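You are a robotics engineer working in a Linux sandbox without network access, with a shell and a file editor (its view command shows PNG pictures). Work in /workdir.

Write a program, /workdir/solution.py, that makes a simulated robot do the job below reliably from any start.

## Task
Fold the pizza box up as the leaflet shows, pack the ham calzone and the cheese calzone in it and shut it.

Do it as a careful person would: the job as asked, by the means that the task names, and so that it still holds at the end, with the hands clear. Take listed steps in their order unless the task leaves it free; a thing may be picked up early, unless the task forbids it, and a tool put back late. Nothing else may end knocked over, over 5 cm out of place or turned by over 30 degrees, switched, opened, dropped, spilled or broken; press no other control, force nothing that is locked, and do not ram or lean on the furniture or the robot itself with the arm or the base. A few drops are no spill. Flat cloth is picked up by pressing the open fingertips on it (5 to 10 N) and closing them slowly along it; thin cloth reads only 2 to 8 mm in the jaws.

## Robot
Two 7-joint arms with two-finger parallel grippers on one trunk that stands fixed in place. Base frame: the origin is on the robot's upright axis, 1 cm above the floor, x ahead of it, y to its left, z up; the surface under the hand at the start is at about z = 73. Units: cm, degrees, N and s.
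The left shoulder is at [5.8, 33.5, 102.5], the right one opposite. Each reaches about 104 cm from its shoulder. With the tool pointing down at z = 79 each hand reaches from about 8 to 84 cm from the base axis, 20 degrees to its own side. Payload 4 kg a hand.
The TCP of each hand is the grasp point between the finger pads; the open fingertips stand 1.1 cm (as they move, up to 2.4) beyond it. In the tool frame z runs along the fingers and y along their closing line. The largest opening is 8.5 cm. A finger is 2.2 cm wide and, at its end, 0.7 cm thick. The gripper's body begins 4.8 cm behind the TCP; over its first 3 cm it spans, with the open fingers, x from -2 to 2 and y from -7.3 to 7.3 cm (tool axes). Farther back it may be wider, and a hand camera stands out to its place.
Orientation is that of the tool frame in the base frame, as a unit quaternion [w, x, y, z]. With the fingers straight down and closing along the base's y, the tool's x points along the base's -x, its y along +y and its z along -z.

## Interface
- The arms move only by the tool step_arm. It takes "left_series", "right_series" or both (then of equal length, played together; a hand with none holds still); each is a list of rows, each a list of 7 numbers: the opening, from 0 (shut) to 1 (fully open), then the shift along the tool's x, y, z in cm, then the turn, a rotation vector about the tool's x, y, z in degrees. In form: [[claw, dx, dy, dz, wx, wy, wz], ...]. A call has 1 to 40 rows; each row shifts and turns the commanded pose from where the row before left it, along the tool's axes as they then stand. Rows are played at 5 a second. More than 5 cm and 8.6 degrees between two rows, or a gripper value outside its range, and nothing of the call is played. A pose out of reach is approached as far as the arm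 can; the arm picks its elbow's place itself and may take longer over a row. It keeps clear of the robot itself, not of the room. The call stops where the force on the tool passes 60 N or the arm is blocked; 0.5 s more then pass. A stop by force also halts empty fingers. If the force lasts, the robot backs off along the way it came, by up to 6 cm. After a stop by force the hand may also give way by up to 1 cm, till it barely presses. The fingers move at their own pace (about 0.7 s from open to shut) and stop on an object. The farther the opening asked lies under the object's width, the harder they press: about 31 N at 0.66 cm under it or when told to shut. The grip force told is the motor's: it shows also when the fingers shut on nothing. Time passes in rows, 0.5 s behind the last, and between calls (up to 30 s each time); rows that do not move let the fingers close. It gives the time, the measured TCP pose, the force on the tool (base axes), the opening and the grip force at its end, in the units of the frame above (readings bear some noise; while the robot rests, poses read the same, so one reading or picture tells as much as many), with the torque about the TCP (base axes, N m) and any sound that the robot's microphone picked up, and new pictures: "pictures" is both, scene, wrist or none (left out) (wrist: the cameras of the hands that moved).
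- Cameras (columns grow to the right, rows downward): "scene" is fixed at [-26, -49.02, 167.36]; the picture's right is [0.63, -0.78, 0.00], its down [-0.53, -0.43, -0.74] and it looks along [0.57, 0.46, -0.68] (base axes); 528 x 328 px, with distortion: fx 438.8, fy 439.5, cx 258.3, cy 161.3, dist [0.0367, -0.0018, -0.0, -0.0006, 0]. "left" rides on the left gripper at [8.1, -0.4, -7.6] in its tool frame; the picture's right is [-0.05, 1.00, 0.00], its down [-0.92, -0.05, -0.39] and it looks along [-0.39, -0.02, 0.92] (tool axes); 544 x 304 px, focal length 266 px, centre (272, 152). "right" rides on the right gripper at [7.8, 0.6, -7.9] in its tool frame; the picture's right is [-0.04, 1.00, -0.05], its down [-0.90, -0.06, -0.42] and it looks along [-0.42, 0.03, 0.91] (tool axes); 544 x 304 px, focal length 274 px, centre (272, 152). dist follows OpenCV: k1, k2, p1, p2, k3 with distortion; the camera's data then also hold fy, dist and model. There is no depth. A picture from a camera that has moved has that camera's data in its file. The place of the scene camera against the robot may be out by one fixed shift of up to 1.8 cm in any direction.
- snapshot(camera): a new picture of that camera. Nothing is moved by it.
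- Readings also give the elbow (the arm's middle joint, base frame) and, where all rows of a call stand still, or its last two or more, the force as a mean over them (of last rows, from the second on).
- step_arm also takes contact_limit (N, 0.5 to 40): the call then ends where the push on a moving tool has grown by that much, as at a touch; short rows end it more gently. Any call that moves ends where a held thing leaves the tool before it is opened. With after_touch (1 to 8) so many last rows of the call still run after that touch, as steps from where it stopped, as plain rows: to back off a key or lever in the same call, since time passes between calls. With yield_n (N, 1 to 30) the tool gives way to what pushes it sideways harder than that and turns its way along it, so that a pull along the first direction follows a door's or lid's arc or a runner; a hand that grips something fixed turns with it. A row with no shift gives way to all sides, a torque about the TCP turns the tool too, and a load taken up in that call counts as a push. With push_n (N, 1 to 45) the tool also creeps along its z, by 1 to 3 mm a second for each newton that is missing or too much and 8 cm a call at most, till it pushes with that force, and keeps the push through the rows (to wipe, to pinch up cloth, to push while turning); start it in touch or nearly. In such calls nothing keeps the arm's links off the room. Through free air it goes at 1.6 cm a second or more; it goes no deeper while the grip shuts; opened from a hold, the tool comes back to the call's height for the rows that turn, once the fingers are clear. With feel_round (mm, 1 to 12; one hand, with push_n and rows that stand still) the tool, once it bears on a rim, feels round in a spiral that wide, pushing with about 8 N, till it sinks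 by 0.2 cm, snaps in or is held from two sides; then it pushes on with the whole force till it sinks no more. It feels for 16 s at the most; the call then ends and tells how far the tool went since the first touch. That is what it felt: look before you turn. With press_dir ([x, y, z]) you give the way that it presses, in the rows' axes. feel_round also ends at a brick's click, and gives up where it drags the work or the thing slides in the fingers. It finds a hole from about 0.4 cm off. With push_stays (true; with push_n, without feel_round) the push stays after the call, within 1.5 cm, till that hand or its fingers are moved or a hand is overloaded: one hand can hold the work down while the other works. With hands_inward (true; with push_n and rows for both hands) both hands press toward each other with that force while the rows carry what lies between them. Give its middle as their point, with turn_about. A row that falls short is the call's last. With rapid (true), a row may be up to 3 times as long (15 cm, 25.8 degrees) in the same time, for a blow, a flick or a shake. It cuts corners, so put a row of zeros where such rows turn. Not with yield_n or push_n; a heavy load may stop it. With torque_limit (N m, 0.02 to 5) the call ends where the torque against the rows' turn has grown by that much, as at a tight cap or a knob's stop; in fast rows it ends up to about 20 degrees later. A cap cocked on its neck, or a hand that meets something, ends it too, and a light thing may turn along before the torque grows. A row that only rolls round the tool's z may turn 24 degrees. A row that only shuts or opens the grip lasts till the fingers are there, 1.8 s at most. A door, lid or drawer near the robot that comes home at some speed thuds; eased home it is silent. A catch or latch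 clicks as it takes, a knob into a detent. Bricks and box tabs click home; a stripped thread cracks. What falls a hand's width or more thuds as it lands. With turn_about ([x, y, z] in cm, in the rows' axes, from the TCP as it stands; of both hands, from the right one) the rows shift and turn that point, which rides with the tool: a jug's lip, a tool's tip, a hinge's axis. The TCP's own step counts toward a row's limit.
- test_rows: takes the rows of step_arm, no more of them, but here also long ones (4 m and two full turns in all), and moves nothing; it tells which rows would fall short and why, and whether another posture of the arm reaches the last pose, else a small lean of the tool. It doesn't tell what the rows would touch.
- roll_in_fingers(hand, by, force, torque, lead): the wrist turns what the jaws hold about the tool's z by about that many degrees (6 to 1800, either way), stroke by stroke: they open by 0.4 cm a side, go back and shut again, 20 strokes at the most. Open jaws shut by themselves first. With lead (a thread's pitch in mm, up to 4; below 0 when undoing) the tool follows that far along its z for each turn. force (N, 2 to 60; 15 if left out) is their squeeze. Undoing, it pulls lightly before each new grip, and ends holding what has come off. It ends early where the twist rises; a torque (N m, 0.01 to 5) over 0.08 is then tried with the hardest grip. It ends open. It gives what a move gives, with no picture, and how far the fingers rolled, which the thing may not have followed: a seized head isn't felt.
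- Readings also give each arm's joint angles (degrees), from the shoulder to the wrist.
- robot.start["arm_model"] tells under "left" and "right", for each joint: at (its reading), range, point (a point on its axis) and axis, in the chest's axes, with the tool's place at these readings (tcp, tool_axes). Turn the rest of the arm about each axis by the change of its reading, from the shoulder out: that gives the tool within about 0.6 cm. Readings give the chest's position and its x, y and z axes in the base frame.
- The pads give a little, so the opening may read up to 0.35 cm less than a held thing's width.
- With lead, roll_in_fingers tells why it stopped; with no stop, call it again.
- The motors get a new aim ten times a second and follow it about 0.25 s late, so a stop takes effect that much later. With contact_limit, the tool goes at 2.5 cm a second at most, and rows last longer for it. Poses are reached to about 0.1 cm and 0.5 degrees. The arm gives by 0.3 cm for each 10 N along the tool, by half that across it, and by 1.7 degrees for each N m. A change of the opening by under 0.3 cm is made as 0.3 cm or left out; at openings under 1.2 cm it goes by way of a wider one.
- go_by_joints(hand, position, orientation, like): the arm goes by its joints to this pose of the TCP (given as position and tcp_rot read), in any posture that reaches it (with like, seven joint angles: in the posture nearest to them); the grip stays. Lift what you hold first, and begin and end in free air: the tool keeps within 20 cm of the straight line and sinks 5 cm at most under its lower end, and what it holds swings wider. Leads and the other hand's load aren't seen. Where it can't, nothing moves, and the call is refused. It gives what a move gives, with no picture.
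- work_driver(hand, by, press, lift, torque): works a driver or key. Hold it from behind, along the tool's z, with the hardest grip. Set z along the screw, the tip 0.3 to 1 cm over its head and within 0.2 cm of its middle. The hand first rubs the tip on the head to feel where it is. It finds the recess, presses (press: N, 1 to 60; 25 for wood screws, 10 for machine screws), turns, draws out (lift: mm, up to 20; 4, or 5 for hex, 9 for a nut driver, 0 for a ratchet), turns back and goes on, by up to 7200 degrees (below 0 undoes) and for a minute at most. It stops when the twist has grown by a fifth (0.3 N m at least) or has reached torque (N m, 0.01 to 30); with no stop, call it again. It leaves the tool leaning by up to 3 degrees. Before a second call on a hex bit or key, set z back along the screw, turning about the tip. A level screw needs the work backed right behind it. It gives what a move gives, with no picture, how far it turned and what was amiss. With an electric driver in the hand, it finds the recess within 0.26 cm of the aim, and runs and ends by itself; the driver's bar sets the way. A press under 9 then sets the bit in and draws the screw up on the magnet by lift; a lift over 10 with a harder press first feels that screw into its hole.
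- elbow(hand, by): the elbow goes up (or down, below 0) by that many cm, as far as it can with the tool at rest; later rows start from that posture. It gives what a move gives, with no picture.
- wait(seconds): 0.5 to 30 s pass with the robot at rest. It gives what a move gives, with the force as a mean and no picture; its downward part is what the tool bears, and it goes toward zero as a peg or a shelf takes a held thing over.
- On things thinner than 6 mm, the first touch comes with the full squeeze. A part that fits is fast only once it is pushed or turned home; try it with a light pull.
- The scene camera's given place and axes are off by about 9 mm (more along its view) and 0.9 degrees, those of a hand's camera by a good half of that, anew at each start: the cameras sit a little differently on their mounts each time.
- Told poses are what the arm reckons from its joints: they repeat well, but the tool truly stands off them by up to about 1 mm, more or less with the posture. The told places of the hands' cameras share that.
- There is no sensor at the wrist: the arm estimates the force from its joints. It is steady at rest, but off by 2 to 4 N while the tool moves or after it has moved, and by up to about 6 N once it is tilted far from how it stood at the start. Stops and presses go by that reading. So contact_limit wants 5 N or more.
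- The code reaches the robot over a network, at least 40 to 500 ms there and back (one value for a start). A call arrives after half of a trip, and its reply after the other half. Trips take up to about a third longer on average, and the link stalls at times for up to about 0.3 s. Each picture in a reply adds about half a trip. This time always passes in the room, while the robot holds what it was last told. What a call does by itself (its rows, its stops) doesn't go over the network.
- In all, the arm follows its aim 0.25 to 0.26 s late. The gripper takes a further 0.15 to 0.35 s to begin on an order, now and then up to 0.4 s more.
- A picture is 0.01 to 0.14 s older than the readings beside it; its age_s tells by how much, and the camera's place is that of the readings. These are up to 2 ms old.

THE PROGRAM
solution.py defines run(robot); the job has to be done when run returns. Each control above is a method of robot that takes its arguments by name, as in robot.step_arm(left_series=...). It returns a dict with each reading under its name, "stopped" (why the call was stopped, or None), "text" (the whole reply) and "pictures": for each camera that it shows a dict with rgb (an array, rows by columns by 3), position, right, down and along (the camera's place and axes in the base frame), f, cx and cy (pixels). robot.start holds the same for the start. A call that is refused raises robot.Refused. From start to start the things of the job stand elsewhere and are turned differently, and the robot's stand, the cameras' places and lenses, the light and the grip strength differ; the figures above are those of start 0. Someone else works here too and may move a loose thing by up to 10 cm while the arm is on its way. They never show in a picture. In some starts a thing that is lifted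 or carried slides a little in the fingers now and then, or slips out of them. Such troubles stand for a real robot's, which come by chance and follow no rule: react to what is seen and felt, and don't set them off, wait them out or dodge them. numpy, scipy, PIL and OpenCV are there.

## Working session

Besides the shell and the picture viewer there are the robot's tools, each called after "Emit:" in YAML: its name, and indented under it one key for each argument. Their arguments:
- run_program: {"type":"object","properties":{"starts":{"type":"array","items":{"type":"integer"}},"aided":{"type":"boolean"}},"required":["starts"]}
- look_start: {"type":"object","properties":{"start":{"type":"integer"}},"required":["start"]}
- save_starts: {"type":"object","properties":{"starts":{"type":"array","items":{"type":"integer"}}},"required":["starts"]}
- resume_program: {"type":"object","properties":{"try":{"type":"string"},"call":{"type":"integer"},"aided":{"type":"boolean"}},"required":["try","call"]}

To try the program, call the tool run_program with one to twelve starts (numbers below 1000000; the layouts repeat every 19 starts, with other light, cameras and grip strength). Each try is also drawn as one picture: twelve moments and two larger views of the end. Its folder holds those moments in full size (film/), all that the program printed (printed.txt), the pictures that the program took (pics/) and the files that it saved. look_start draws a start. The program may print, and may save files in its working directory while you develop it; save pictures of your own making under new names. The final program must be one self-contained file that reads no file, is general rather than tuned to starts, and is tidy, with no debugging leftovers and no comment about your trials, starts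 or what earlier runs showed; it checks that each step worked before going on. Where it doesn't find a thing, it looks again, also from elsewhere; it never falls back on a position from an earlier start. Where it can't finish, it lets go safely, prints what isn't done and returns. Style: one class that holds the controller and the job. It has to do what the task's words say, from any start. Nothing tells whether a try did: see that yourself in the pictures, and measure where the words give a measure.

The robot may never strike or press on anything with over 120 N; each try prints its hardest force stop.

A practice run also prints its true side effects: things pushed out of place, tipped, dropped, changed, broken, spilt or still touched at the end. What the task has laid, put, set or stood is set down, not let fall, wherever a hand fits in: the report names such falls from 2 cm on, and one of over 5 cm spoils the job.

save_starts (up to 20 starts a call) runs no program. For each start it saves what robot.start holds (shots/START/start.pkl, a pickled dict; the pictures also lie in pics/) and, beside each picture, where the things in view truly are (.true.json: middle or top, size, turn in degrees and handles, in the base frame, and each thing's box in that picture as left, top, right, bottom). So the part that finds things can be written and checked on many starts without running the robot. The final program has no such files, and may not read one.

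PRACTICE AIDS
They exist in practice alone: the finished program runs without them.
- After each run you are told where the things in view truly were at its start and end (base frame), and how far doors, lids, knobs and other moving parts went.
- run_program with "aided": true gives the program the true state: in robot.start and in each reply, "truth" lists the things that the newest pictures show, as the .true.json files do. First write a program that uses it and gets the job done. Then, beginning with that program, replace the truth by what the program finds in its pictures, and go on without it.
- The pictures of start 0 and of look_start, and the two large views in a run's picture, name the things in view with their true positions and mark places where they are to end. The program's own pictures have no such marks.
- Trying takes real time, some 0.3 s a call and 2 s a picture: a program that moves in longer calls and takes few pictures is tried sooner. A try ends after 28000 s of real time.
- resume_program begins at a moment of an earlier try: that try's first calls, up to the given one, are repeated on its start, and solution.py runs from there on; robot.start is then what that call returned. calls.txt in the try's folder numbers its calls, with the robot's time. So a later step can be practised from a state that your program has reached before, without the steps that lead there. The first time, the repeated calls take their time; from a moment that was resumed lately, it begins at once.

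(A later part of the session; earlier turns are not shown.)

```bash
        return self.plan_pair(strokes, self.pin_choices(spots, [self.folds, self.folds | after]))

'''),
(('        hand, axes = self.begin_stroke(keys, {heading + 90','        self.glide(hand, [*(behind(a, length - 0.6)'),'''        headings = {heading + 90 * i: 2 * (i % 2) for i in range(4)}
        hand, axes = yield self.plan_stroke(keys, headings, spots, np.r_[crease, 0] + out, **{name: 80})
        at, behind = self.at_crease(crease, out, axes)
        self.glide(hand, [at(length + 1, 6.5), at(length + 1, 0.8)])
        angle = max(self.folds[name], 0)
        if angle < 35:
            high = max(length * sin(angle) - 0.5, -0.05)
            self.glide(hand, [at(length + 0.6, high)], pace=0.4)
            radius = np.hypot(self.bear_on_edge(hand, at, length * cos(angle) - 1.1, high), high)
            self.glide(hand, [at(radius * cos(a), radius * sin(a) + min(a, 20) / 50)
                              for a in np.linspace(angle + 10, 60, 6)], pace=0.35)
            self.glide(hand, [at(length * 0.7, length * 0.9), at(length + 0.4, length * 0.55)], pace=0.6)
        self.glide(hand, [at(length + 0.4, 0.6), at(length * 0.85, 0.6),
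                          *(behind(a, length - 0.9) for a in np.linspace(45, peak, 9))], pace=0.6, rest=10)
'''),
('        self.folds[name] = 0.58 * peak - 9\n',''),
('self.raise_panel(f"side','return self.raise_panel(f"side'),('self.raise_panel(f"wing','return self.raise_panel(f"wing'),('self.raise_panel("flap','return self.raise_panel("flap'),
('self.begin_stroke(keys, dict.fromkeys((0, 90, 180, 270), 0), spots)','yield self.plan_stroke(keys, dict.fromkeys((0, 90, 180, 270), 0), spots, (0, 0, 0))'),
('        self.folds[f"ear{sx}{sy}"] = 82\n',''),
(('    def raise_front','        at, behind = self.at_crease((0, -HALF - WALL - WALL_TOP)'),'''    def plan_front(self, far):
        keys = [(0, -far - 2, 8), (0, -far - 2, 0), (0, -9.5, 4)]
        spots = [(x, y, CARD, abs(x) / 8) for x, y in ((0, 3.5), (3, 3), (-3, 3), (0, 1))]
        return self.plan_stroke(keys, {90: 0, 270: 0}, spots, (0, 3.5 - far, 0))

    def crease_inner_wall(self):
        """Breaks the inner wall's crease while the front lies flat on the table."""
        hand, axes = yield self.plan_front(HALF + WALL + WALL_TOP + INNER_WALL)
'''),
('''70)), at(1.4, 0.8)], pace=0.8)

        at, behind = self.at_crease((0, -HALF), -Y, axes)
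''','''70)), at(2.5, 7)], pace=0.8)

    def raise_front(self):
        hand, axes = yield self.plan_front(HALF + WALL + WALL_TOP)
        at, behind = self.at_crease((0, -HALF), -Y, axes)
        self.glide(hand, [at(6.8, 6), at(6.4, 0.8)], pace=1.5)
'''),
('        self.folds.update(front=45, top=7, inner=95)\n',''),
(('    def astride','    @staticmethod\n    def on_lid'),'''    def astride(self, outer, inner, heading):
        """The pose and opening that put the two fingertips on these (y, z) points, a little toward the camera's side."""
        span, middle = np.subtract(inner, outer), np.add(inner, outer) / 2
        axes = turn(X, np.degrees(np.arctan2(span[1], span[0]))) @ attitude(heading)
        return self.jaws((2 * cos(heading), *middle), axes, norm(span))

    def roll_inner_wall(self):
        """Rolls the inner wall over the ears between the jaws; the other hand then presses the tabs home."""
        keys = ((-13, 9), (-5.8, 12.4)), ((-13, 2.8), (-5.8, 6.2)), ((-8.5, 4), (-2.5, 4)), ((-8, 1.9), (-6.7, 1.9))
        pins = self.pin_choices([(x, y, CARD, abs(x) / 8) for x, y in ((0, 3.5), (3, 3), (-3, 3), (0, 1.5))], [self.folds])

        def presses(heading):
            return self.pin_choices([(-5 * cos(heading), -7.2, 5, 0)], [self.folds | FOLLOWERS["top"] | {"top": 90}])

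        plans = []
        for hand, heading in product(HANDS, (0, 180)):
            poses = [self.astride(*key, heading) for key in keys]
            plans.append(self.plan_pair([(poses, 0, heading)], pins, [hand]))
            plans[-1].cost = max(plans[-1].cost, self.plan_pair([(poses[-1:], 0, None)], presses(heading), [hand]).cost)
        hand, heading = yield min(plans, key=lambda plan: plan.cost)
        self.set_jaws(hand, 8)
        self.glide(hand, [self.astride(*keys[1], heading)], pace=2)
        for tips in (((-8.6, 3.6), (-2.5, 6.8)), ((-8.6, 3.6), (-5.2, 5.6)), ((-8.6, 3.6), (-5.2, 4.6)),
                     ((-8.5, 3.3), (-5.4, 3.3)), ((-8.3, 2.4), (-6.0, 2.4)), keys[-1]):
            any(self.glide(hand, [self.astride(*tips, heading)], pace=0.4) for _ in range(3))
        self.gripping, self.clicks, presser = hand, 0, OTHER[hand]
        self.set_jaws(hand, 0)
        self.unpin()
        self.rise(presser)
        pins = presses(heading)
        press = self.pick_pin(pins, self.postures(presser, *pins), self.balls_now(hand)[None])
        if not press:
            raise RuntimeError("the hand finds no room to press the tabs home")
        place, axes = press.pose
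        self.travel(presser, (place - 3 * axes[:, 2], axes), press.swivel, press.balls)
        self.pin(presser, press.pose, force=44)
        self.set_jaws(hand, 1.6)
        self.set_jaws(hand, 0)
        self.let_go()
        self.unpin()
        self.glide(presser, [(place - 7 * axes[:, 2] - turn(Z, self.box[2] + heading) @ X * 3, axes)])
        if not self.clicks:
            raise RuntimeError("the tabs did not click home")

'''),
(('        plan = self.plan_pair(strokes, self.pin_choices(spots, [self.folds | {"back": 90}]))','        self.set_jaws(hand, 2.5)'),
 '        hand, (sx, axes) = yield self.plan_pair(strokes, self.pin_choices(spots, [self.folds | {"back": 90}]))\n'),
('''        self.set_jaws(hand, 0)
        self.glide(hand, [holding(sx, axes, angle) for angle in np.linspace(0''','''        self.gripping = hand
        self.set_jaws(hand, 0)
        self.glide(hand, [holding(sx, axes, angle) for angle in np.linspace(0'''),
('''        self.set_jaws(hand, 2.5)
        self.glide(hand, [holding(sx, axes, 27, 7)])
        self.folds["back"] = 22
''','''        self.let_go()
        self.glide(hand, [holding(sx, axes, 27, 7)])
'''),
(('        plan = self.plan_pair(strokes, self.pin_choices(spots, [self.folds | {"back": 90, "lid"','        self.glide(hand, [behind(axes, *keys[1])])'),
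 '        hand, axes = yield self.plan_pair(strokes, self.pin_choices(spots, [self.folds | {"back": 90, "lid": 50}]))\n'),
(('        self.folds.update(back=48',None),'''
    def shut_lid(self):
        """Leads the lid down by its flap and tucks that in, while the other hand backs the box."""
        def on_flap(axes, back, lid, flap, far, rim, shift=(0, 0, 0)):
            spot = far * np.array([cos(flap), sin(flap)]) + CARD / 2 * np.array([sin(flap), -cos(flap)])
            return self.finger(self.on_lid(back, lid, LID + spot[0], spot[1]) + shift, axes, rim * Y)

        back, lid, flap = (self.folds[name] for name in ("back", "lid", "flap"))
        lead = [(back, lid, flap, 2.3, -1, (0, 2, 5)), (back, lid, flap, 2.3, -1, (0, 2, -0.5)), (58, 28, flap, 2.4, -1),
                (72, 34, flap, 2.6, -1), (86, 39, flap, 1.2, 1), (90, 50, flap + 3, 2.2, 1)]
        tuck = [(90, *angles, 2, 1, (0, ahead, 0)) for *angles, ahead in
                ((50, flap + 3, -0.4), (56, 72, -0.1), (63, 86, 0.1), (72, 104, 0.2), (81, 100, 0.2))]
        supported = self.on_table(self.to_base(self.panels(self.folds)["floor"]), 1).all()
        strokes = [([on_flap(attitude(heading), *key) for key in (lead[0], lead[-1], tuck[-1])], 0, attitude(heading))
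                   for heading in (90, 270) if supported]
        stops = [([self.finger((0, HALF + CARD / 2 - 0.4, 3.4), attitude(heading, lean, 90), -Y)], lean / 30, None)
                 for heading, lean in product((90, 270), (3, 15))]
        plan = self.plan_pair(strokes, self.stacked(stops), alone=1)
        hand, axes = yield plan
        backer, (stop, stop_axes), rear = OTHER[hand], plan.pin.pose, turn(Z, self.box[2]) @ Y
        self.glide(hand, [on_flap(axes, *key) for key in lead], pace=0.6)
        if not self.try_travel(backer, (stop + 2 * rear + Z * 8, stop_axes), plan.pin.swivel):
            self.glide(hand, [on_flap(axes, *key) for key in lead[::-1]], pace=0.6)
            raise RuntimeError("the hand finds no way behind the box")
        self.glide(backer, [(stop + 2 * rear, stop_axes), (stop, stop_axes)], pace=0.8)
        self.glide(hand, [on_flap(axes, *key) for key in tuck], pace=0.4, rest=5)
        self.glide(hand, [(self.aim[hand][0] - 2 * rear, self.aim[hand][1])], pace=0.05)
        self.glide(hand, [self.finger((0, y, 9), axes, Y) for y in (-8.5, -3.8)], pace=0.8)
        self.glide(hand, [self.finger((0, -3.8, WALL + CARD + 0.1), axes, Y)], pace=0.4, rest=5)
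        self.glide(backer, [(stop + 2 * rear, stop_axes)], pace=0.8)

    def slide_box(self, goal):
        """Takes a side wall in the jaws and slides the box over the table to a new pose."""
        def holding(sx, axes):
            place, axes = self.finger((sx * (HALF + 0.15), 0, 1.2), axes)
            origin, poses = self.to_base((0, 0, 0)), []
            for x, y, angle in np.linspace(0, goal - self.box, 7):
                poses.append((origin + (x, y, 0) + turn(Z, angle) @ (place - origin), turn(Z, angle) @ axes))
            return [(place + Z * 7, axes), *poses, (poses[-1][0] + Z * 7, poses[-1][1])]

        strokes = [(holding(sx, attitude(heading, lean, 90)), abs(lean) / 20, (sx, attitude(heading, lean, 90)))
                   for sx, heading, lean in product((-1, 1), (90, 270), (0, -20, 20)) if self.folds[f"side{sx}"] > 70]
        hand, grip = yield self.plan_solo(strokes)
        poses = holding(*grip)
        self.set_jaws(hand, 3)
        self.glide(hand, poses[:2], pace=1.5)
        self.gripping = hand
        self.set_jaws(hand, 0)
        self.glide(hand, poses[2:-1], pace=0.8, rest=2)
        self.box = goal
'''))
edit('50_see.py',
('''            jaw = self.reading[hand + "_width"] / 2
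            fingers = np.array([(0, side * (jaw + y), z, r)''','''            jaw = self.reading[hand + "_width"] / 2
            fingers = np.array([(0, side * (jaw + y), z - jaw ** 2 / 14, r)'''),
(('        options = []','    # ---- Seeing the box'),'''        self.free_hands()
        leans, plans = [(0, 0), *product((12, 24, 36), range(0, 360, 45))], []
        turns = [attitude(heading, *lean) for heading, lean in product(headings, leans)]
        for hand in hands:
            eye, gaze = self.cameras[hand]
            poses = [(target - axes @ (eye + gaze * distance), axes) for axes in turns]
            plans.append(self.plan_solo([([pose], 20 * (1 + pose[1][2] @ gaze), None) for pose in poses], [hand]))
        plan = min(plans, key=lambda each: each.cost)
        if plan.cost < np.inf:
            self.stand_aside(OTHER[plan.hand], np.vstack([plan.balls, plan.balls + target - plan.poses[0][0]]), 9)
        self.take_places(plan)
        return self.view(plan.hand)

'''),
('def contrast(self, view, folds, boxes, reach, eye=None):','def contrast(self, view, folds, boxes, reach, eye):'),
('self.to_box(view.place) if eye is None else eye','eye'),
(('    def search_box','    def find_borders'),'''    def search_box(self, views, **options):
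        """Tries poses all over the table, and fits the box from the few that suit the pictures best."""
        boxes = np.array(list(product(range(24, 86, 2), range(-16, 56, 2), range(-180, 180, 6))), float)
        scores = np.concatenate([sum(self.contrast(view, self.folds, part, 1.6, Z * 60) for view in views)
                                 for part in np.array_split(boxes, 10)])
        table, folds, mounts = self.table, self.folds, self.mounts
        for _ in range(8):
            self.box, self.table, self.folds, self.mounts = boxes[scores.argmax()], table, dict(folds), dict(mounts)
            scores[(abs((boxes - self.box + 180) % 360 - 180) < (5, 5, 20)).all(1)] = -np.inf
            if self.fit_box(views, **options) > 0.65:
                return True
        self.table, self.folds, self.mounts = table, folds, mounts
        return False

'''),
('''        Returns the share of the seen rims that were found, and the doubt that is left about the box's place.''','''        Returns the share of the seen rims that were found.'''),
('''        cameras = sorted(''','''        locked = FOLLOWERS["top"] if self.folds["top"] > 75 else ()
        cameras = sorted('''),('name in self.locked','name in locked'),
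(('        return found.sum()',None),'''        return found.sum() / (len(found) + 5)

    def track_box(self, hands):
        """Corrects the box's pose from the cameras of hands that hover over it."""
        box, folds = self.box, dict(self.folds)
        share = self.fit_box([self.view(hand) for hand in hands])
        self.folds = folds
        if share < 0.45 or (abs(self.box - box) > (1.3, 1.3, 5)).any():
            self.box = box
            raise RuntimeError("the box is not where it was")

    def inspect(self, creases=()):
        """Looks at the box from above, finds it wherever it has gone and measures the angles of these creases."""
        box = self.box
        for distance, headings in ((32, range(0, 360, 30)), (50, (0, 180)), (50, (90, 270))):
            self.box = box
            view = self.look(HANDS, self.to_base((0, 14 * (self.folds["top"] > 75 and "top" not in creases), 0)),
                             distance + self.folds["back"] / 6, headings)
            for search in (False, True):
                if search and not self.search_box([view]):
                    break
                self.fit_box([view])
                eye, angles = self.to_box(view.place), np.arange(0.0, 120, 3)
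                for name in creases:
                    scores = [self.contrast(view, self.folds | {name: a}, self.box[None], 0.2, eye) for a in angles]
                    self.folds[name] = angles[np.argmax(scores)]
                if self.fit_box([view]) > 0.65:
                    return view
        raise RuntimeError("the box cannot be found")
'''))
open('/workdir/src/70_job.py','w').write('''
    # ---- Packing ----

    @staticmethod
    def rim_of(place, yaw):
        return place + CALZONE @ turn(Z, -yaw)

    def carry_poses(self, calzone, berth, grip, spin, high):
        """The calzone's places and yaws on its way into the box, and the poses of the hand that holds it."""
        start, goal = calzone.place, self.to_base(berth + Z * 0.1)
        aloft = [((start + (goal - start) * part) * (1, 1, 0) + Z * (self.table + high), part) for part in np.linspace(0, 1, 7)]
        way = [(place, calzone.yaw + spin * part) for place, part in
               [(start + Z * 9, 0), (start, 0), *aloft, (goal + Z * 4, 1), (goal, 1)]]
        tips = (grip[0, 2], 0, 0.2 + abs(grip[2, :2]) @ (FINGER_WIDTH / 2, 2.4))
        return way, [self.jaws(self.to_box(place + turn(Z, yaw) @ tips), turn(Z, yaw - self.box[2]) @ grip, 4.5)[:2]
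                     for place, yaw in way]

    def plan_carry(self, calzone, berth, others):
        """Plans a grip across the calzone and a way into the box that touches neither card nor other food."""
        food = np.reshape([self.rim_of(other.place, other.yaw) for other in others], (-1, 3))
        card, strokes = self.to_base(self.card_points(self.folds)), []
        for heading, lean, tilt, yaw, high in product((0, 180), (0, -15, 15, -28, 28, -38, 38), (0, -8, 8), (90, 270), (6.3, 22)):
            spin = (self.box[2] + yaw - calzone.yaw + 180) % 360 - 180
            tag = turn(X, tilt) @ attitude(heading, lean), spin, high
            way, poses = self.carry_poses(calzone, berth, *tag)
            balls = np.array([place + HAND_BALLS[:, :3] @ axes.T for place, axes in poses])
            swept = np.vstack([self.rim_of(*each) for each in way[2:-2]])
            gap = min(self.gap(balls, np.vstack([card, food + Z * 2]), 0.3, first=2).min(), norm(swept[:, None] - card).min() - 1)
            if gap > 0.3:
                strokes.append((poses, (lean / 20) ** 2 + abs(tilt) / 4 + abs(spin) / 120 + high / 4, tag))
        plan = self.plan_solo(strokes)
        fingers = calzone.place + np.outer((-3.4, 3.4), turn(Z, calzone.yaw) @ Y)
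        plan.cost += 10 * max(0, 2 - norm(fingers[:, None] - food).min(initial=9))
        return plan

    def pack_one(self, calzone, berth, plan):
        self.take_places(plan)
        hand = plan.hand
        self.set_jaws(hand, 6.2)
        near = self.find_calzones(self.view(hand), calzone.place, 2.5, calzone.place[2] - self.table)
        if not near or cos(near[0].yaw - calzone.yaw) < 0.96:
            raise RuntimeError("a calzone is not where it was")
        grip, spin, high = plan.tag
        poses = self.carry_poses(near[0], berth, grip, spin + (calzone.yaw - near[0].yaw + 180) % 360 - 180, high)[1]
        self.glide(hand, [(poses[1][0] + Z * 3, poses[1][1])], pace=1.5)
        if not self.glide(hand, poses[1:2], pace=0.4, contact_limit=6):
            raise RuntimeError("the fingers do not fit round a calzone")
        self.gripping = hand
        for width in (5.2, 4.65, 4.2, 3.8):
            self.set_jaws(hand, width)
            if self.reading[hand + "_finger_force"] > 2.2:
                break
        if not self.glide(hand, poses[2:], pace=1, rest=1):
            raise RuntimeError("a calzone slipped from the fingers")
        self.let_go()
        self.glide(hand, [poses[-2]], pace=1)

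    def loose_calzones(self, wanted):
        """Looks where the food lay, and then all over the table, for calzones outside the box."""
        for headings in (None, (0, 180), (90, 270)):
            if headings:
                self.find_food([self.look(HANDS, self.table_middle, 52, headings)])
            found = []
            for patch in self.patches:
                view = self.look(HANDS, patch, 34)
                self.find_food([view])
                for calzone in self.find_calzones(view, patch, 16, BOARD):
                    calzone.place[2] -= BOARD * (self.distance(calzone.place, "board") > 0)
                    outside = abs(self.to_box(calzone.place)[:2]).max() > HALF and self.on_table(calzone.place)
                    if outside and all(norm(calzone.place - other.place) > 4 for other in found):
                        found.append(calzone)
            if len(found) >= wanted or found and headings:
                return sorted(found, key=lambda calzone: -calzone.score)[:wanted]
        raise RuntimeError("a calzone cannot be found")

    def pack(self):
        """Brings each calzone to a berth in the box; one that lies badly in it is laid anew first."""
        trouble = "they do not come to lie in the box"
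        for _ in range(8):
            inside = self.find_calzones(self.inspect(), self.box, 6, CARD)
            rims = [self.to_box(self.rim_of(each.place, each.yaw)) for each in inside]
            if len(inside) == 2 and all(abs(rim[:, :2] - (0, 0.7)).max() < 6.6 for rim in rims):
                return
            askew = [each for each, rim in zip(inside, rims) if abs(abs(rim[:, 0]) - 3.1).max() > 3.2 or rim[:, 1].min() < -5.9]
            try:
                loose = askew or self.loose_calzones(2 - len(inside))
                self.obstacles = {name: planes for name, planes in self.obstacles.items() if "food" not in name}
                options = []
                for calzone, berth in product(loose, BERTHS):
                    others = [other for other in inside + loose if other is not calzone]
                    if all(norm(other.place - self.to_base(berth)) > 3.5 for other in others):
                        options.append((calzone, berth, self.plan_carry(calzone, berth, others)))
                self.pack_one(*min(options, key=lambda option: option[2].cost))
            except RuntimeError as error:
                trouble = self.note(error)
        raise RuntimeError(f"the calzones are not packed: {trouble}")

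    # ---- The job ----

    def survey(self, pictures):
        """Finds the blank and the room, and calibrates the hand cameras on the blank and on a touch of it."""
        views = [self.view(camera, pictures.get(camera)) for camera in (*HANDS, "scene")]
        if not self.search_box(views, calibrate=True, table_doubt=1):
            raise RuntimeError("the blank cannot be found")
        left, wall = self.find_wall(views[:1])
        self.obstacles = {"wall": np.array([wall]), "unexplored": np.array([(*Z, self.table + STOVE_HEIGHT)])}
        self.table_middle = self.to_base((0, 0, 0)) + turn(Z, left) @ (self.box[:2] @ wall[:2] - wall[3] - 34, -6, 0)
        views = [self.look(["left"], self.table_middle, 52, [left + angle]) for angle in (90, 0)]
        if self.fit_box(views, calibrate=True, table_doubt=1) < 0.75:
            raise RuntimeError("the blank does not lie still")
        self.find_room(views)
        views += [self.look(["left"], self.to_base((0, 6, 0)), 36, (-30, 0)), self.look(["right"], self.to_base((0, 6, 0)), 36)]
        self.perform(self.touch_blank())
        if self.fit_box(views, calibrate=True) < 0.75 or min(self.fit_box([view]) for view in views[::-1]) < 0.65:
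            raise RuntimeError("the blank does not lie still")
        self.find_room(views)

    def touch_blank(self):
        """Feels how high the table is."""
        strokes = [([self.finger((0, y, high), attitude(heading)) for high in (10, -1.5)], abs(y) / 10, None)
                   for heading, y in product(range(0, 360, 45), (-5, 0, 10, 20)) if self.on_table(self.to_base((0, y, 0)), 2)]
        plan = self.plan_solo(strokes)
        hand, _ = yield plan
        place, axes = plan.poses[1]
        self.glide(hand, [(place + Z * 3.5, axes)])
        if self.glide(hand, [(place, axes)], pace=0.15, contact_limit=6):
            raise RuntimeError("the finger does not reach the table")
        self.table = self.pose(hand)[0][2] - TIP - CARD

    def step(self, name):
        steps = {"inner": self.crease_inner_wall, "front": self.raise_front, "top": self.roll_inner_wall,
                 "flap": self.raise_flap, "back": self.crease_back, "lid": self.raise_back, "shut": self.shut_lid}
        for sx in (-1, 1):
            steps |= {f"side{sx}": partial(self.raise_side, sx), f"wing{sx}": partial(self.raise_wing, sx)}
            steps |= {f"ear{sx}{sy}": partial(self.turn_ear, sx, sy) for sy in (-1, 1)}
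        return steps[name]()

    def perform(self, step, plan=None):
        plan = plan or next(step)
        self.take_places(plan)
        self.track_box(HANDS if plan.pin else [plan.hand])
        with suppress(StopIteration):
            step.send((plan.hand, plan.tag))
        self.free_hands()

    def after(self, name):
        """The fold angles that a step is expected to leave."""
        if name == "shut":
            return dict.fromkeys(self.folds, 90.0)
        return self.folds | {name: RESTS[name]} | FOLLOWERS.get(name, {})

    def effort(self, names, box, limit=np.inf):
        """The cost of the most awkward of these steps if the box lay at this pose; reckoned no farther than `limit`."""
        kept, self.box, cost = (self.box, self.folds), box, 0
        for name in names:
            if cost < limit:
                cost, self.folds = max(cost, next(self.step(name)).cost), self.after(name)
        self.box, self.folds = kept
        return cost

    def better_pose(self, names, best):
        """A pose to which the box can be slid and where these steps cost less than `best`, or None."""
        card = np.vstack([along_line(outline, 4) for outline in self.panels(self.folds).values()])

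        def spread(boxes, points):
            return points @ turn(Z, -boxes[..., 2]) + (boxes * (1, 1, 0) + Z * self.table)[..., None, :]

        moves = np.array(list(product(np.arange(-25, 16, 2.5), np.arange(-35, 21, 2.5), range(-180, 181, 15))))
        clearances = self.distance(spread(self.box + moves, card)).min(1)
        keep = (clearances > 1.5) & (self.on_table(spread(self.box + moves, card)).mean(1) > 0.9)
        work = spread(self.box + moves, np.array([(0, 12 if "shut" in names else -2, 0)]))[:, 0]
        reach = np.max([norm((work - self.shoulder[hand])[:, :2]) for hand in HANDS], 0)
        tolls = norm(moves[:, :2]) / 25 + abs(moves[:, 2]) / 90
        ranks = np.where(keep, np.maximum(reach - 62, 0) / 3 + np.maximum(5 - clearances, 0) / 2 + tolls, np.inf)
        least, goal, tries = min(self.distance(self.to_base(card)).min() - 0.2, 0.8), None, 0
        while ranks.min() < np.inf and tries < (15 if best < AWKWARD else 60):
            i = ranks.argmin()
            ranks[i], box = np.inf, self.box + moves[i]
            if self.distance(spread(np.linspace(self.box, box, 15), card)).min() > least:
                ranks[(abs(moves - moves[i]) <= (2.5, 2.5, 15)).all(1)] += 0.7
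                tries += 1
                cost = next(self.slide_box(box)).cost
                if cost < best:
                    cost = self.effort(names, box, best - tolls[i]) + tolls[i]
                if cost < best:
                    best, goal = cost, box
        return goal

    def make_reachable(self, names):
        """Slides the box to a better place if one of the coming steps would be awkward where it lies."""
        cost = self.effort(names, self.box)
        if cost > AWKWARD:
            self.find_food([self.look(HANDS, patch, 40) for patch in self.patches])
            goal = self.better_pose(names, cost)
            if goal is not None:
                self.perform(self.slide_box(goal))
                self.inspect()

    def fold(self, stage):
        """Folds the creases of one stage, the handiest first, until all are seen to stand."""
        trouble = "it springs back too far"
        for attempts_left in range(5, -1, -1):
            todo = [name for name, (_, least) in stage.items() if self.folds[name] < least]
            if not todo:
                return
            if not attempts_left:
                raise RuntimeError(f"the box is not folded ({', '.join(todo)}): {trouble}")
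            phase = TRAY_STEPS if todo[0] in TRAY_STEPS else LID_STEPS
            later = phase[phase.index(list(stage)[-1]) + 1:]
            try:
                if max(self.folds["side-1"], self.folds["side1"]) > 70:
                    self.make_reachable(todo + later)
                while todo:
                    steps = {name: self.step(name) for name in todo}
                    plans = {name: next(step) for name, step in steps.items()}
                    name = min(plans, key=lambda each: plans[each].cost)
                    self.perform(steps[name], plans[name])
                    self.folds = self.after(name)
                    todo.remove(name)
            except RuntimeError as error:
                trouble = self.note(error)
            self.inspect(stage)

    def note(self, error):
        return error
''')
edit('00_head.py',('from functools','from contextlib import suppress\nfrom functools'),('SWIVELS =','AWKWARD = 7\nSWIVELS ='))
E
python3 dev/mk.py; cat > dev/feas2.py <<'E'
from sv import *
def costs(s,names):
    F=s.folds; o=''
    for n in names:
        p=next(s.step(n)); o+=f' {p.hand[0]}{p.cost:3.1f}' if p.cost<99 else '    -'; s.folds=s.after(n)
    s.folds=F; return o
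if __name__=='__main__':
 for d in runs():
    i,s,V,T,B=load(d)
    if str(i) not in sys.argv[1:]: continue
    t=time.time(); print(i,s.box.round(),costs(s,TRAY_STEPS),f'{time.time()-t:.1f}s')
    first=min(TRAY_STEPS[:2],key=lambda n:next(s.step(n)).cost); s.folds=s.after(first)
    for names in ([n for n in TRAY_STEPS if n!=first],LID_STEPS):
        c=s.effort(names,s.box); t=time.time()
        if c>AWKWARD:
            g=s.better_pose(names,c)
            if g is not None: s.box=g
        print('   ',f'{c:.1f}',s.box.round(),costs(s,names),f'{time.time()-t:.0f}s',flush=True)
        for n in names:
            if n!='shut': s.folds=s.after(n)
    C=[SimpleNamespace(place=np.array([*T[k]['centre'][:2],s.table+1]),yaw=T[k]['yaw']) for k in ('ham calzone','cheese calzone')]
    s.obstacles={k:v for k,v in s.obstacles.items() if 'food' not in k}; t=time.time()
    P=[s.plan_carry(c,b,[o]) for c,o in (C,C[::-1]) for b in BERTHS]
    print('    pack',*[f'{p.hand[0]}{p.cost:.1f}/{np.degrees(np.arccos(-p.tag[0][2,2])):.0f}/{p.tag[2]:.0f}' if p.cost<99 else '-' for p in P],f'{time.time()-t:.0f}s',flush=True)
E
cd dev; export OMP_NUM_THREADS=1; (timeout 550 python3 feas2.py 0 1 2 3 4 5 7 > /tmp/a.txt 2>&1 & timeout 550 python3 feas2.py 9 10 11 12 13 14 15 > /tmp/b.txt 2>&1; wait); cat /tmp/a.txt /tmp/b.txt
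```

```text
0 [  43.   13. -129.]  l2.8 r3.3 l1.1 r1.5 l1.3 l3.6 r3.9 r2.3    - 1.6s
    inf [ 41.  13. -99.]  l4.0 l2.2 r1.6 l1.3 l1.9 r1.7 r1.7 r4.7 13s
    inf [ 38.  11. -69.]  l3.2 l3.2 l3.3 l1.0 l2.8 l2.6 8s
    pack r2.4/0/6 r2.6/0/6 r3.8/0/6 r3.8/0/6 1s
1 [ 63.  31. -72.]  l2.1 l5.2 l4.1    - l1.4 l3.4    -    -    - 0.5s
    inf [ 63.  31. -72.]  l5.2 l4.1    - l1.4 l3.4    -    -    - 6s
    inf [ 63.  31. -72.]     -    -    -    -    -    - 7s
    pack l3.5/15/6 l3.5/15/6 l2.3/0/6 l2.3/0/6 1s
2 [  58.   18. -109.]  l2.5    - l1.8 r2.0 l1.5    -    - l1.9 l5.5 0.8s
    inf [  61.   20. -109.]  l5.7 l1.7 r1.6 l1.5 l3.4 l2.6 l2.6 l5.3 5s
    inf [  61.   20. -109.]     -    -    -    -    -    - 9s
    pack l5.2/0/6 l5.2/0/6 l4.1/15/6 l4.1/15/6 1s
3 [ 56.  29. -24.]  l2.5 l3.1    - l3.0 l1.3 l1.3 r2.5 r2.5    - 0.8s
    inf [53. 22. -9.]  l3.5 r1.1 l2.3 l1.5 l1.1 r1.8 r1.8 l3.4 10s
    inf [53. 22. -9.]  l5.8 l3.2 l4.7 l0.9 l4.1    - 19s
    pack l5.0/15/6 l4.8/17/6 l8.7/29/6 l8.7/29/6 1s
4 [69. 12. 25.]  l5.2    - r3.7    - l3.6 l2.7    -    -    - 0.6s
    inf [69. 12. 25.]     - r3.7    - l3.6 l2.7    -    -    - 3s
    inf [69. 12. 25.]     - l4.8    - l2.8 l5.3    - 14s
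    pack l2.9/15/6 l2.9/15/6 r13.0/8/6 - 1s
5 [58. 16.  1.]  l2.8 l3.4 r1.4 l4.2 l1.2 l1.6    - r1.5 r3.7 1.2s
    inf [ 58.  16. -29.]  l3.6 r1.8 r1.9 l1.5 l2.1 r3.0 r1.9 r3.5 7s
    inf [ 58.  16. -29.]  l5.5    -    - l2.2    -    - 11s
    pack l2.7/0/6 l2.7/0/6 r3.7/15/6 r3.6/15/6 1s
7 [40. 22.  8.]  r1.3 l2.9 r0.7 l1.4    - l1.0    - r2.7 r3.1 1.3s
    inf [40. 22. 38.]  l2.7 r1.8 l1.1 r1.9 l1.4 l2.7 l2.2 l3.2 11s
    inf [40. 22. 38.]     -    -    -    -    - l5.6 18s
    pack r6.7/0/6 r6.7/0/6 r7.5/0/6 r7.5/0/6 1s
9 [60. 14.  9.]  l2.8 l4.0 r1.4    - l1.3 l1.8    - r1.5 r3.9 1.1s
    inf [ 55.  14. -21.]  l3.7 r1.8 r1.1 l1.2 l1.8 r1.6 r1.6 r3.4 10s
    inf [ 55.  14. -21.]  l5.3 l4.1    - l1.1    -    - 18s
    pack r4.3/0/6 r4.7/0/6 r2.8/0/6 l3.0/15/6 1s
10 [ 50.  11. -58.]  l3.0 l4.9 l1.5 r1.5 l1.4 l1.9 r1.4 r1.4 r4.9 1.5s
    4.9 [ 50.  11. -58.]  l4.9 l1.5 r1.5 l1.4 l1.9 r1.4 r1.4 r4.9 1s
    inf [50. -1.  2.]  l2.5 l3.2 l3.4 l0.8 l5.4 r3.7 10s
    pack r2.3/0/6 r2.3/0/6 r4.2/8/6 r4.2/8/6 1s
11 [ 56.  26. -97.]  l2.5    - l2.4 r2.6 l1.4    - l2.6 l2.3    - 0.7s
    inf [ 56.  26. -97.]     - l2.4 r2.6 l1.4    - l2.6 l2.3    - 6s
    inf [ 56.  26. -97.]     -    -    -    -    -    - 7s
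    pack l2.9/0/6 l2.9/0/6 l13.9/15/6 l14.2/15/6 1s
12 [ 55.  13. -98.]  l2.7 r4.0 l2.2 r1.4 l1.4 r3.2    - l1.6 r4.9 1.4s
    inf [ 57.  13. -83.]  l4.8 l1.9 r1.3 l1.4 l4.0 r1.8 r1.7 r4.8 12s
    inf [ 57.  13. -83.]     -    -    -    -    -    - 18s
    pack r3.2/15/6 r3.2/15/6 r6.8/8/6 r4.4/15/6 1s
13 [  57.   15. -101.]  l2.8 l3.8 l1.6 r1.5 l1.5 l2.2 l1.7 l1.6 r6.1 1.2s
    6.1 [  57.   15. -101.]  l3.8 l1.6 r1.5 l1.5 l2.2 l1.7 l1.6 r6.1 1s
    inf [52. -0.  4.]  l2.6 l3.3 l3.8 l1.0 l4.9 l5.8 21s
    pack r2.5/0/6 r2.5/0/6 - - 1s
14 [ 52.  37. -87.]  l2.4    - l2.7    - l1.6 l4.7    - l4.1    - 0.4s
    inf [ 52.  37. -87.]     - l2.7    - l1.6 l4.7    - l4.1    - 3s
    inf [ 52.  37. -87.]     -    -    -    -    -    - 4s
    pack l5.2/15/6 l5.2/15/6 l4.1/0/6 l3.2/15/6 1s
15 [ 61.  25. -48.]  l2.6    - l5.2    - l0.9    - r2.8 r2.8    - 0.7s
    inf [56. 25. 12.]  l2.8 r1.1 l1.4 l2.1 l0.9 r2.8 r2.8 l3.0 3s
    inf [56. 25. 12.]     - l3.2    - l1.8    -    - 11s
    pack l3.6/15/6 l3.6/15/6 l6.1/28/6 l6.1/28/6 1s
```

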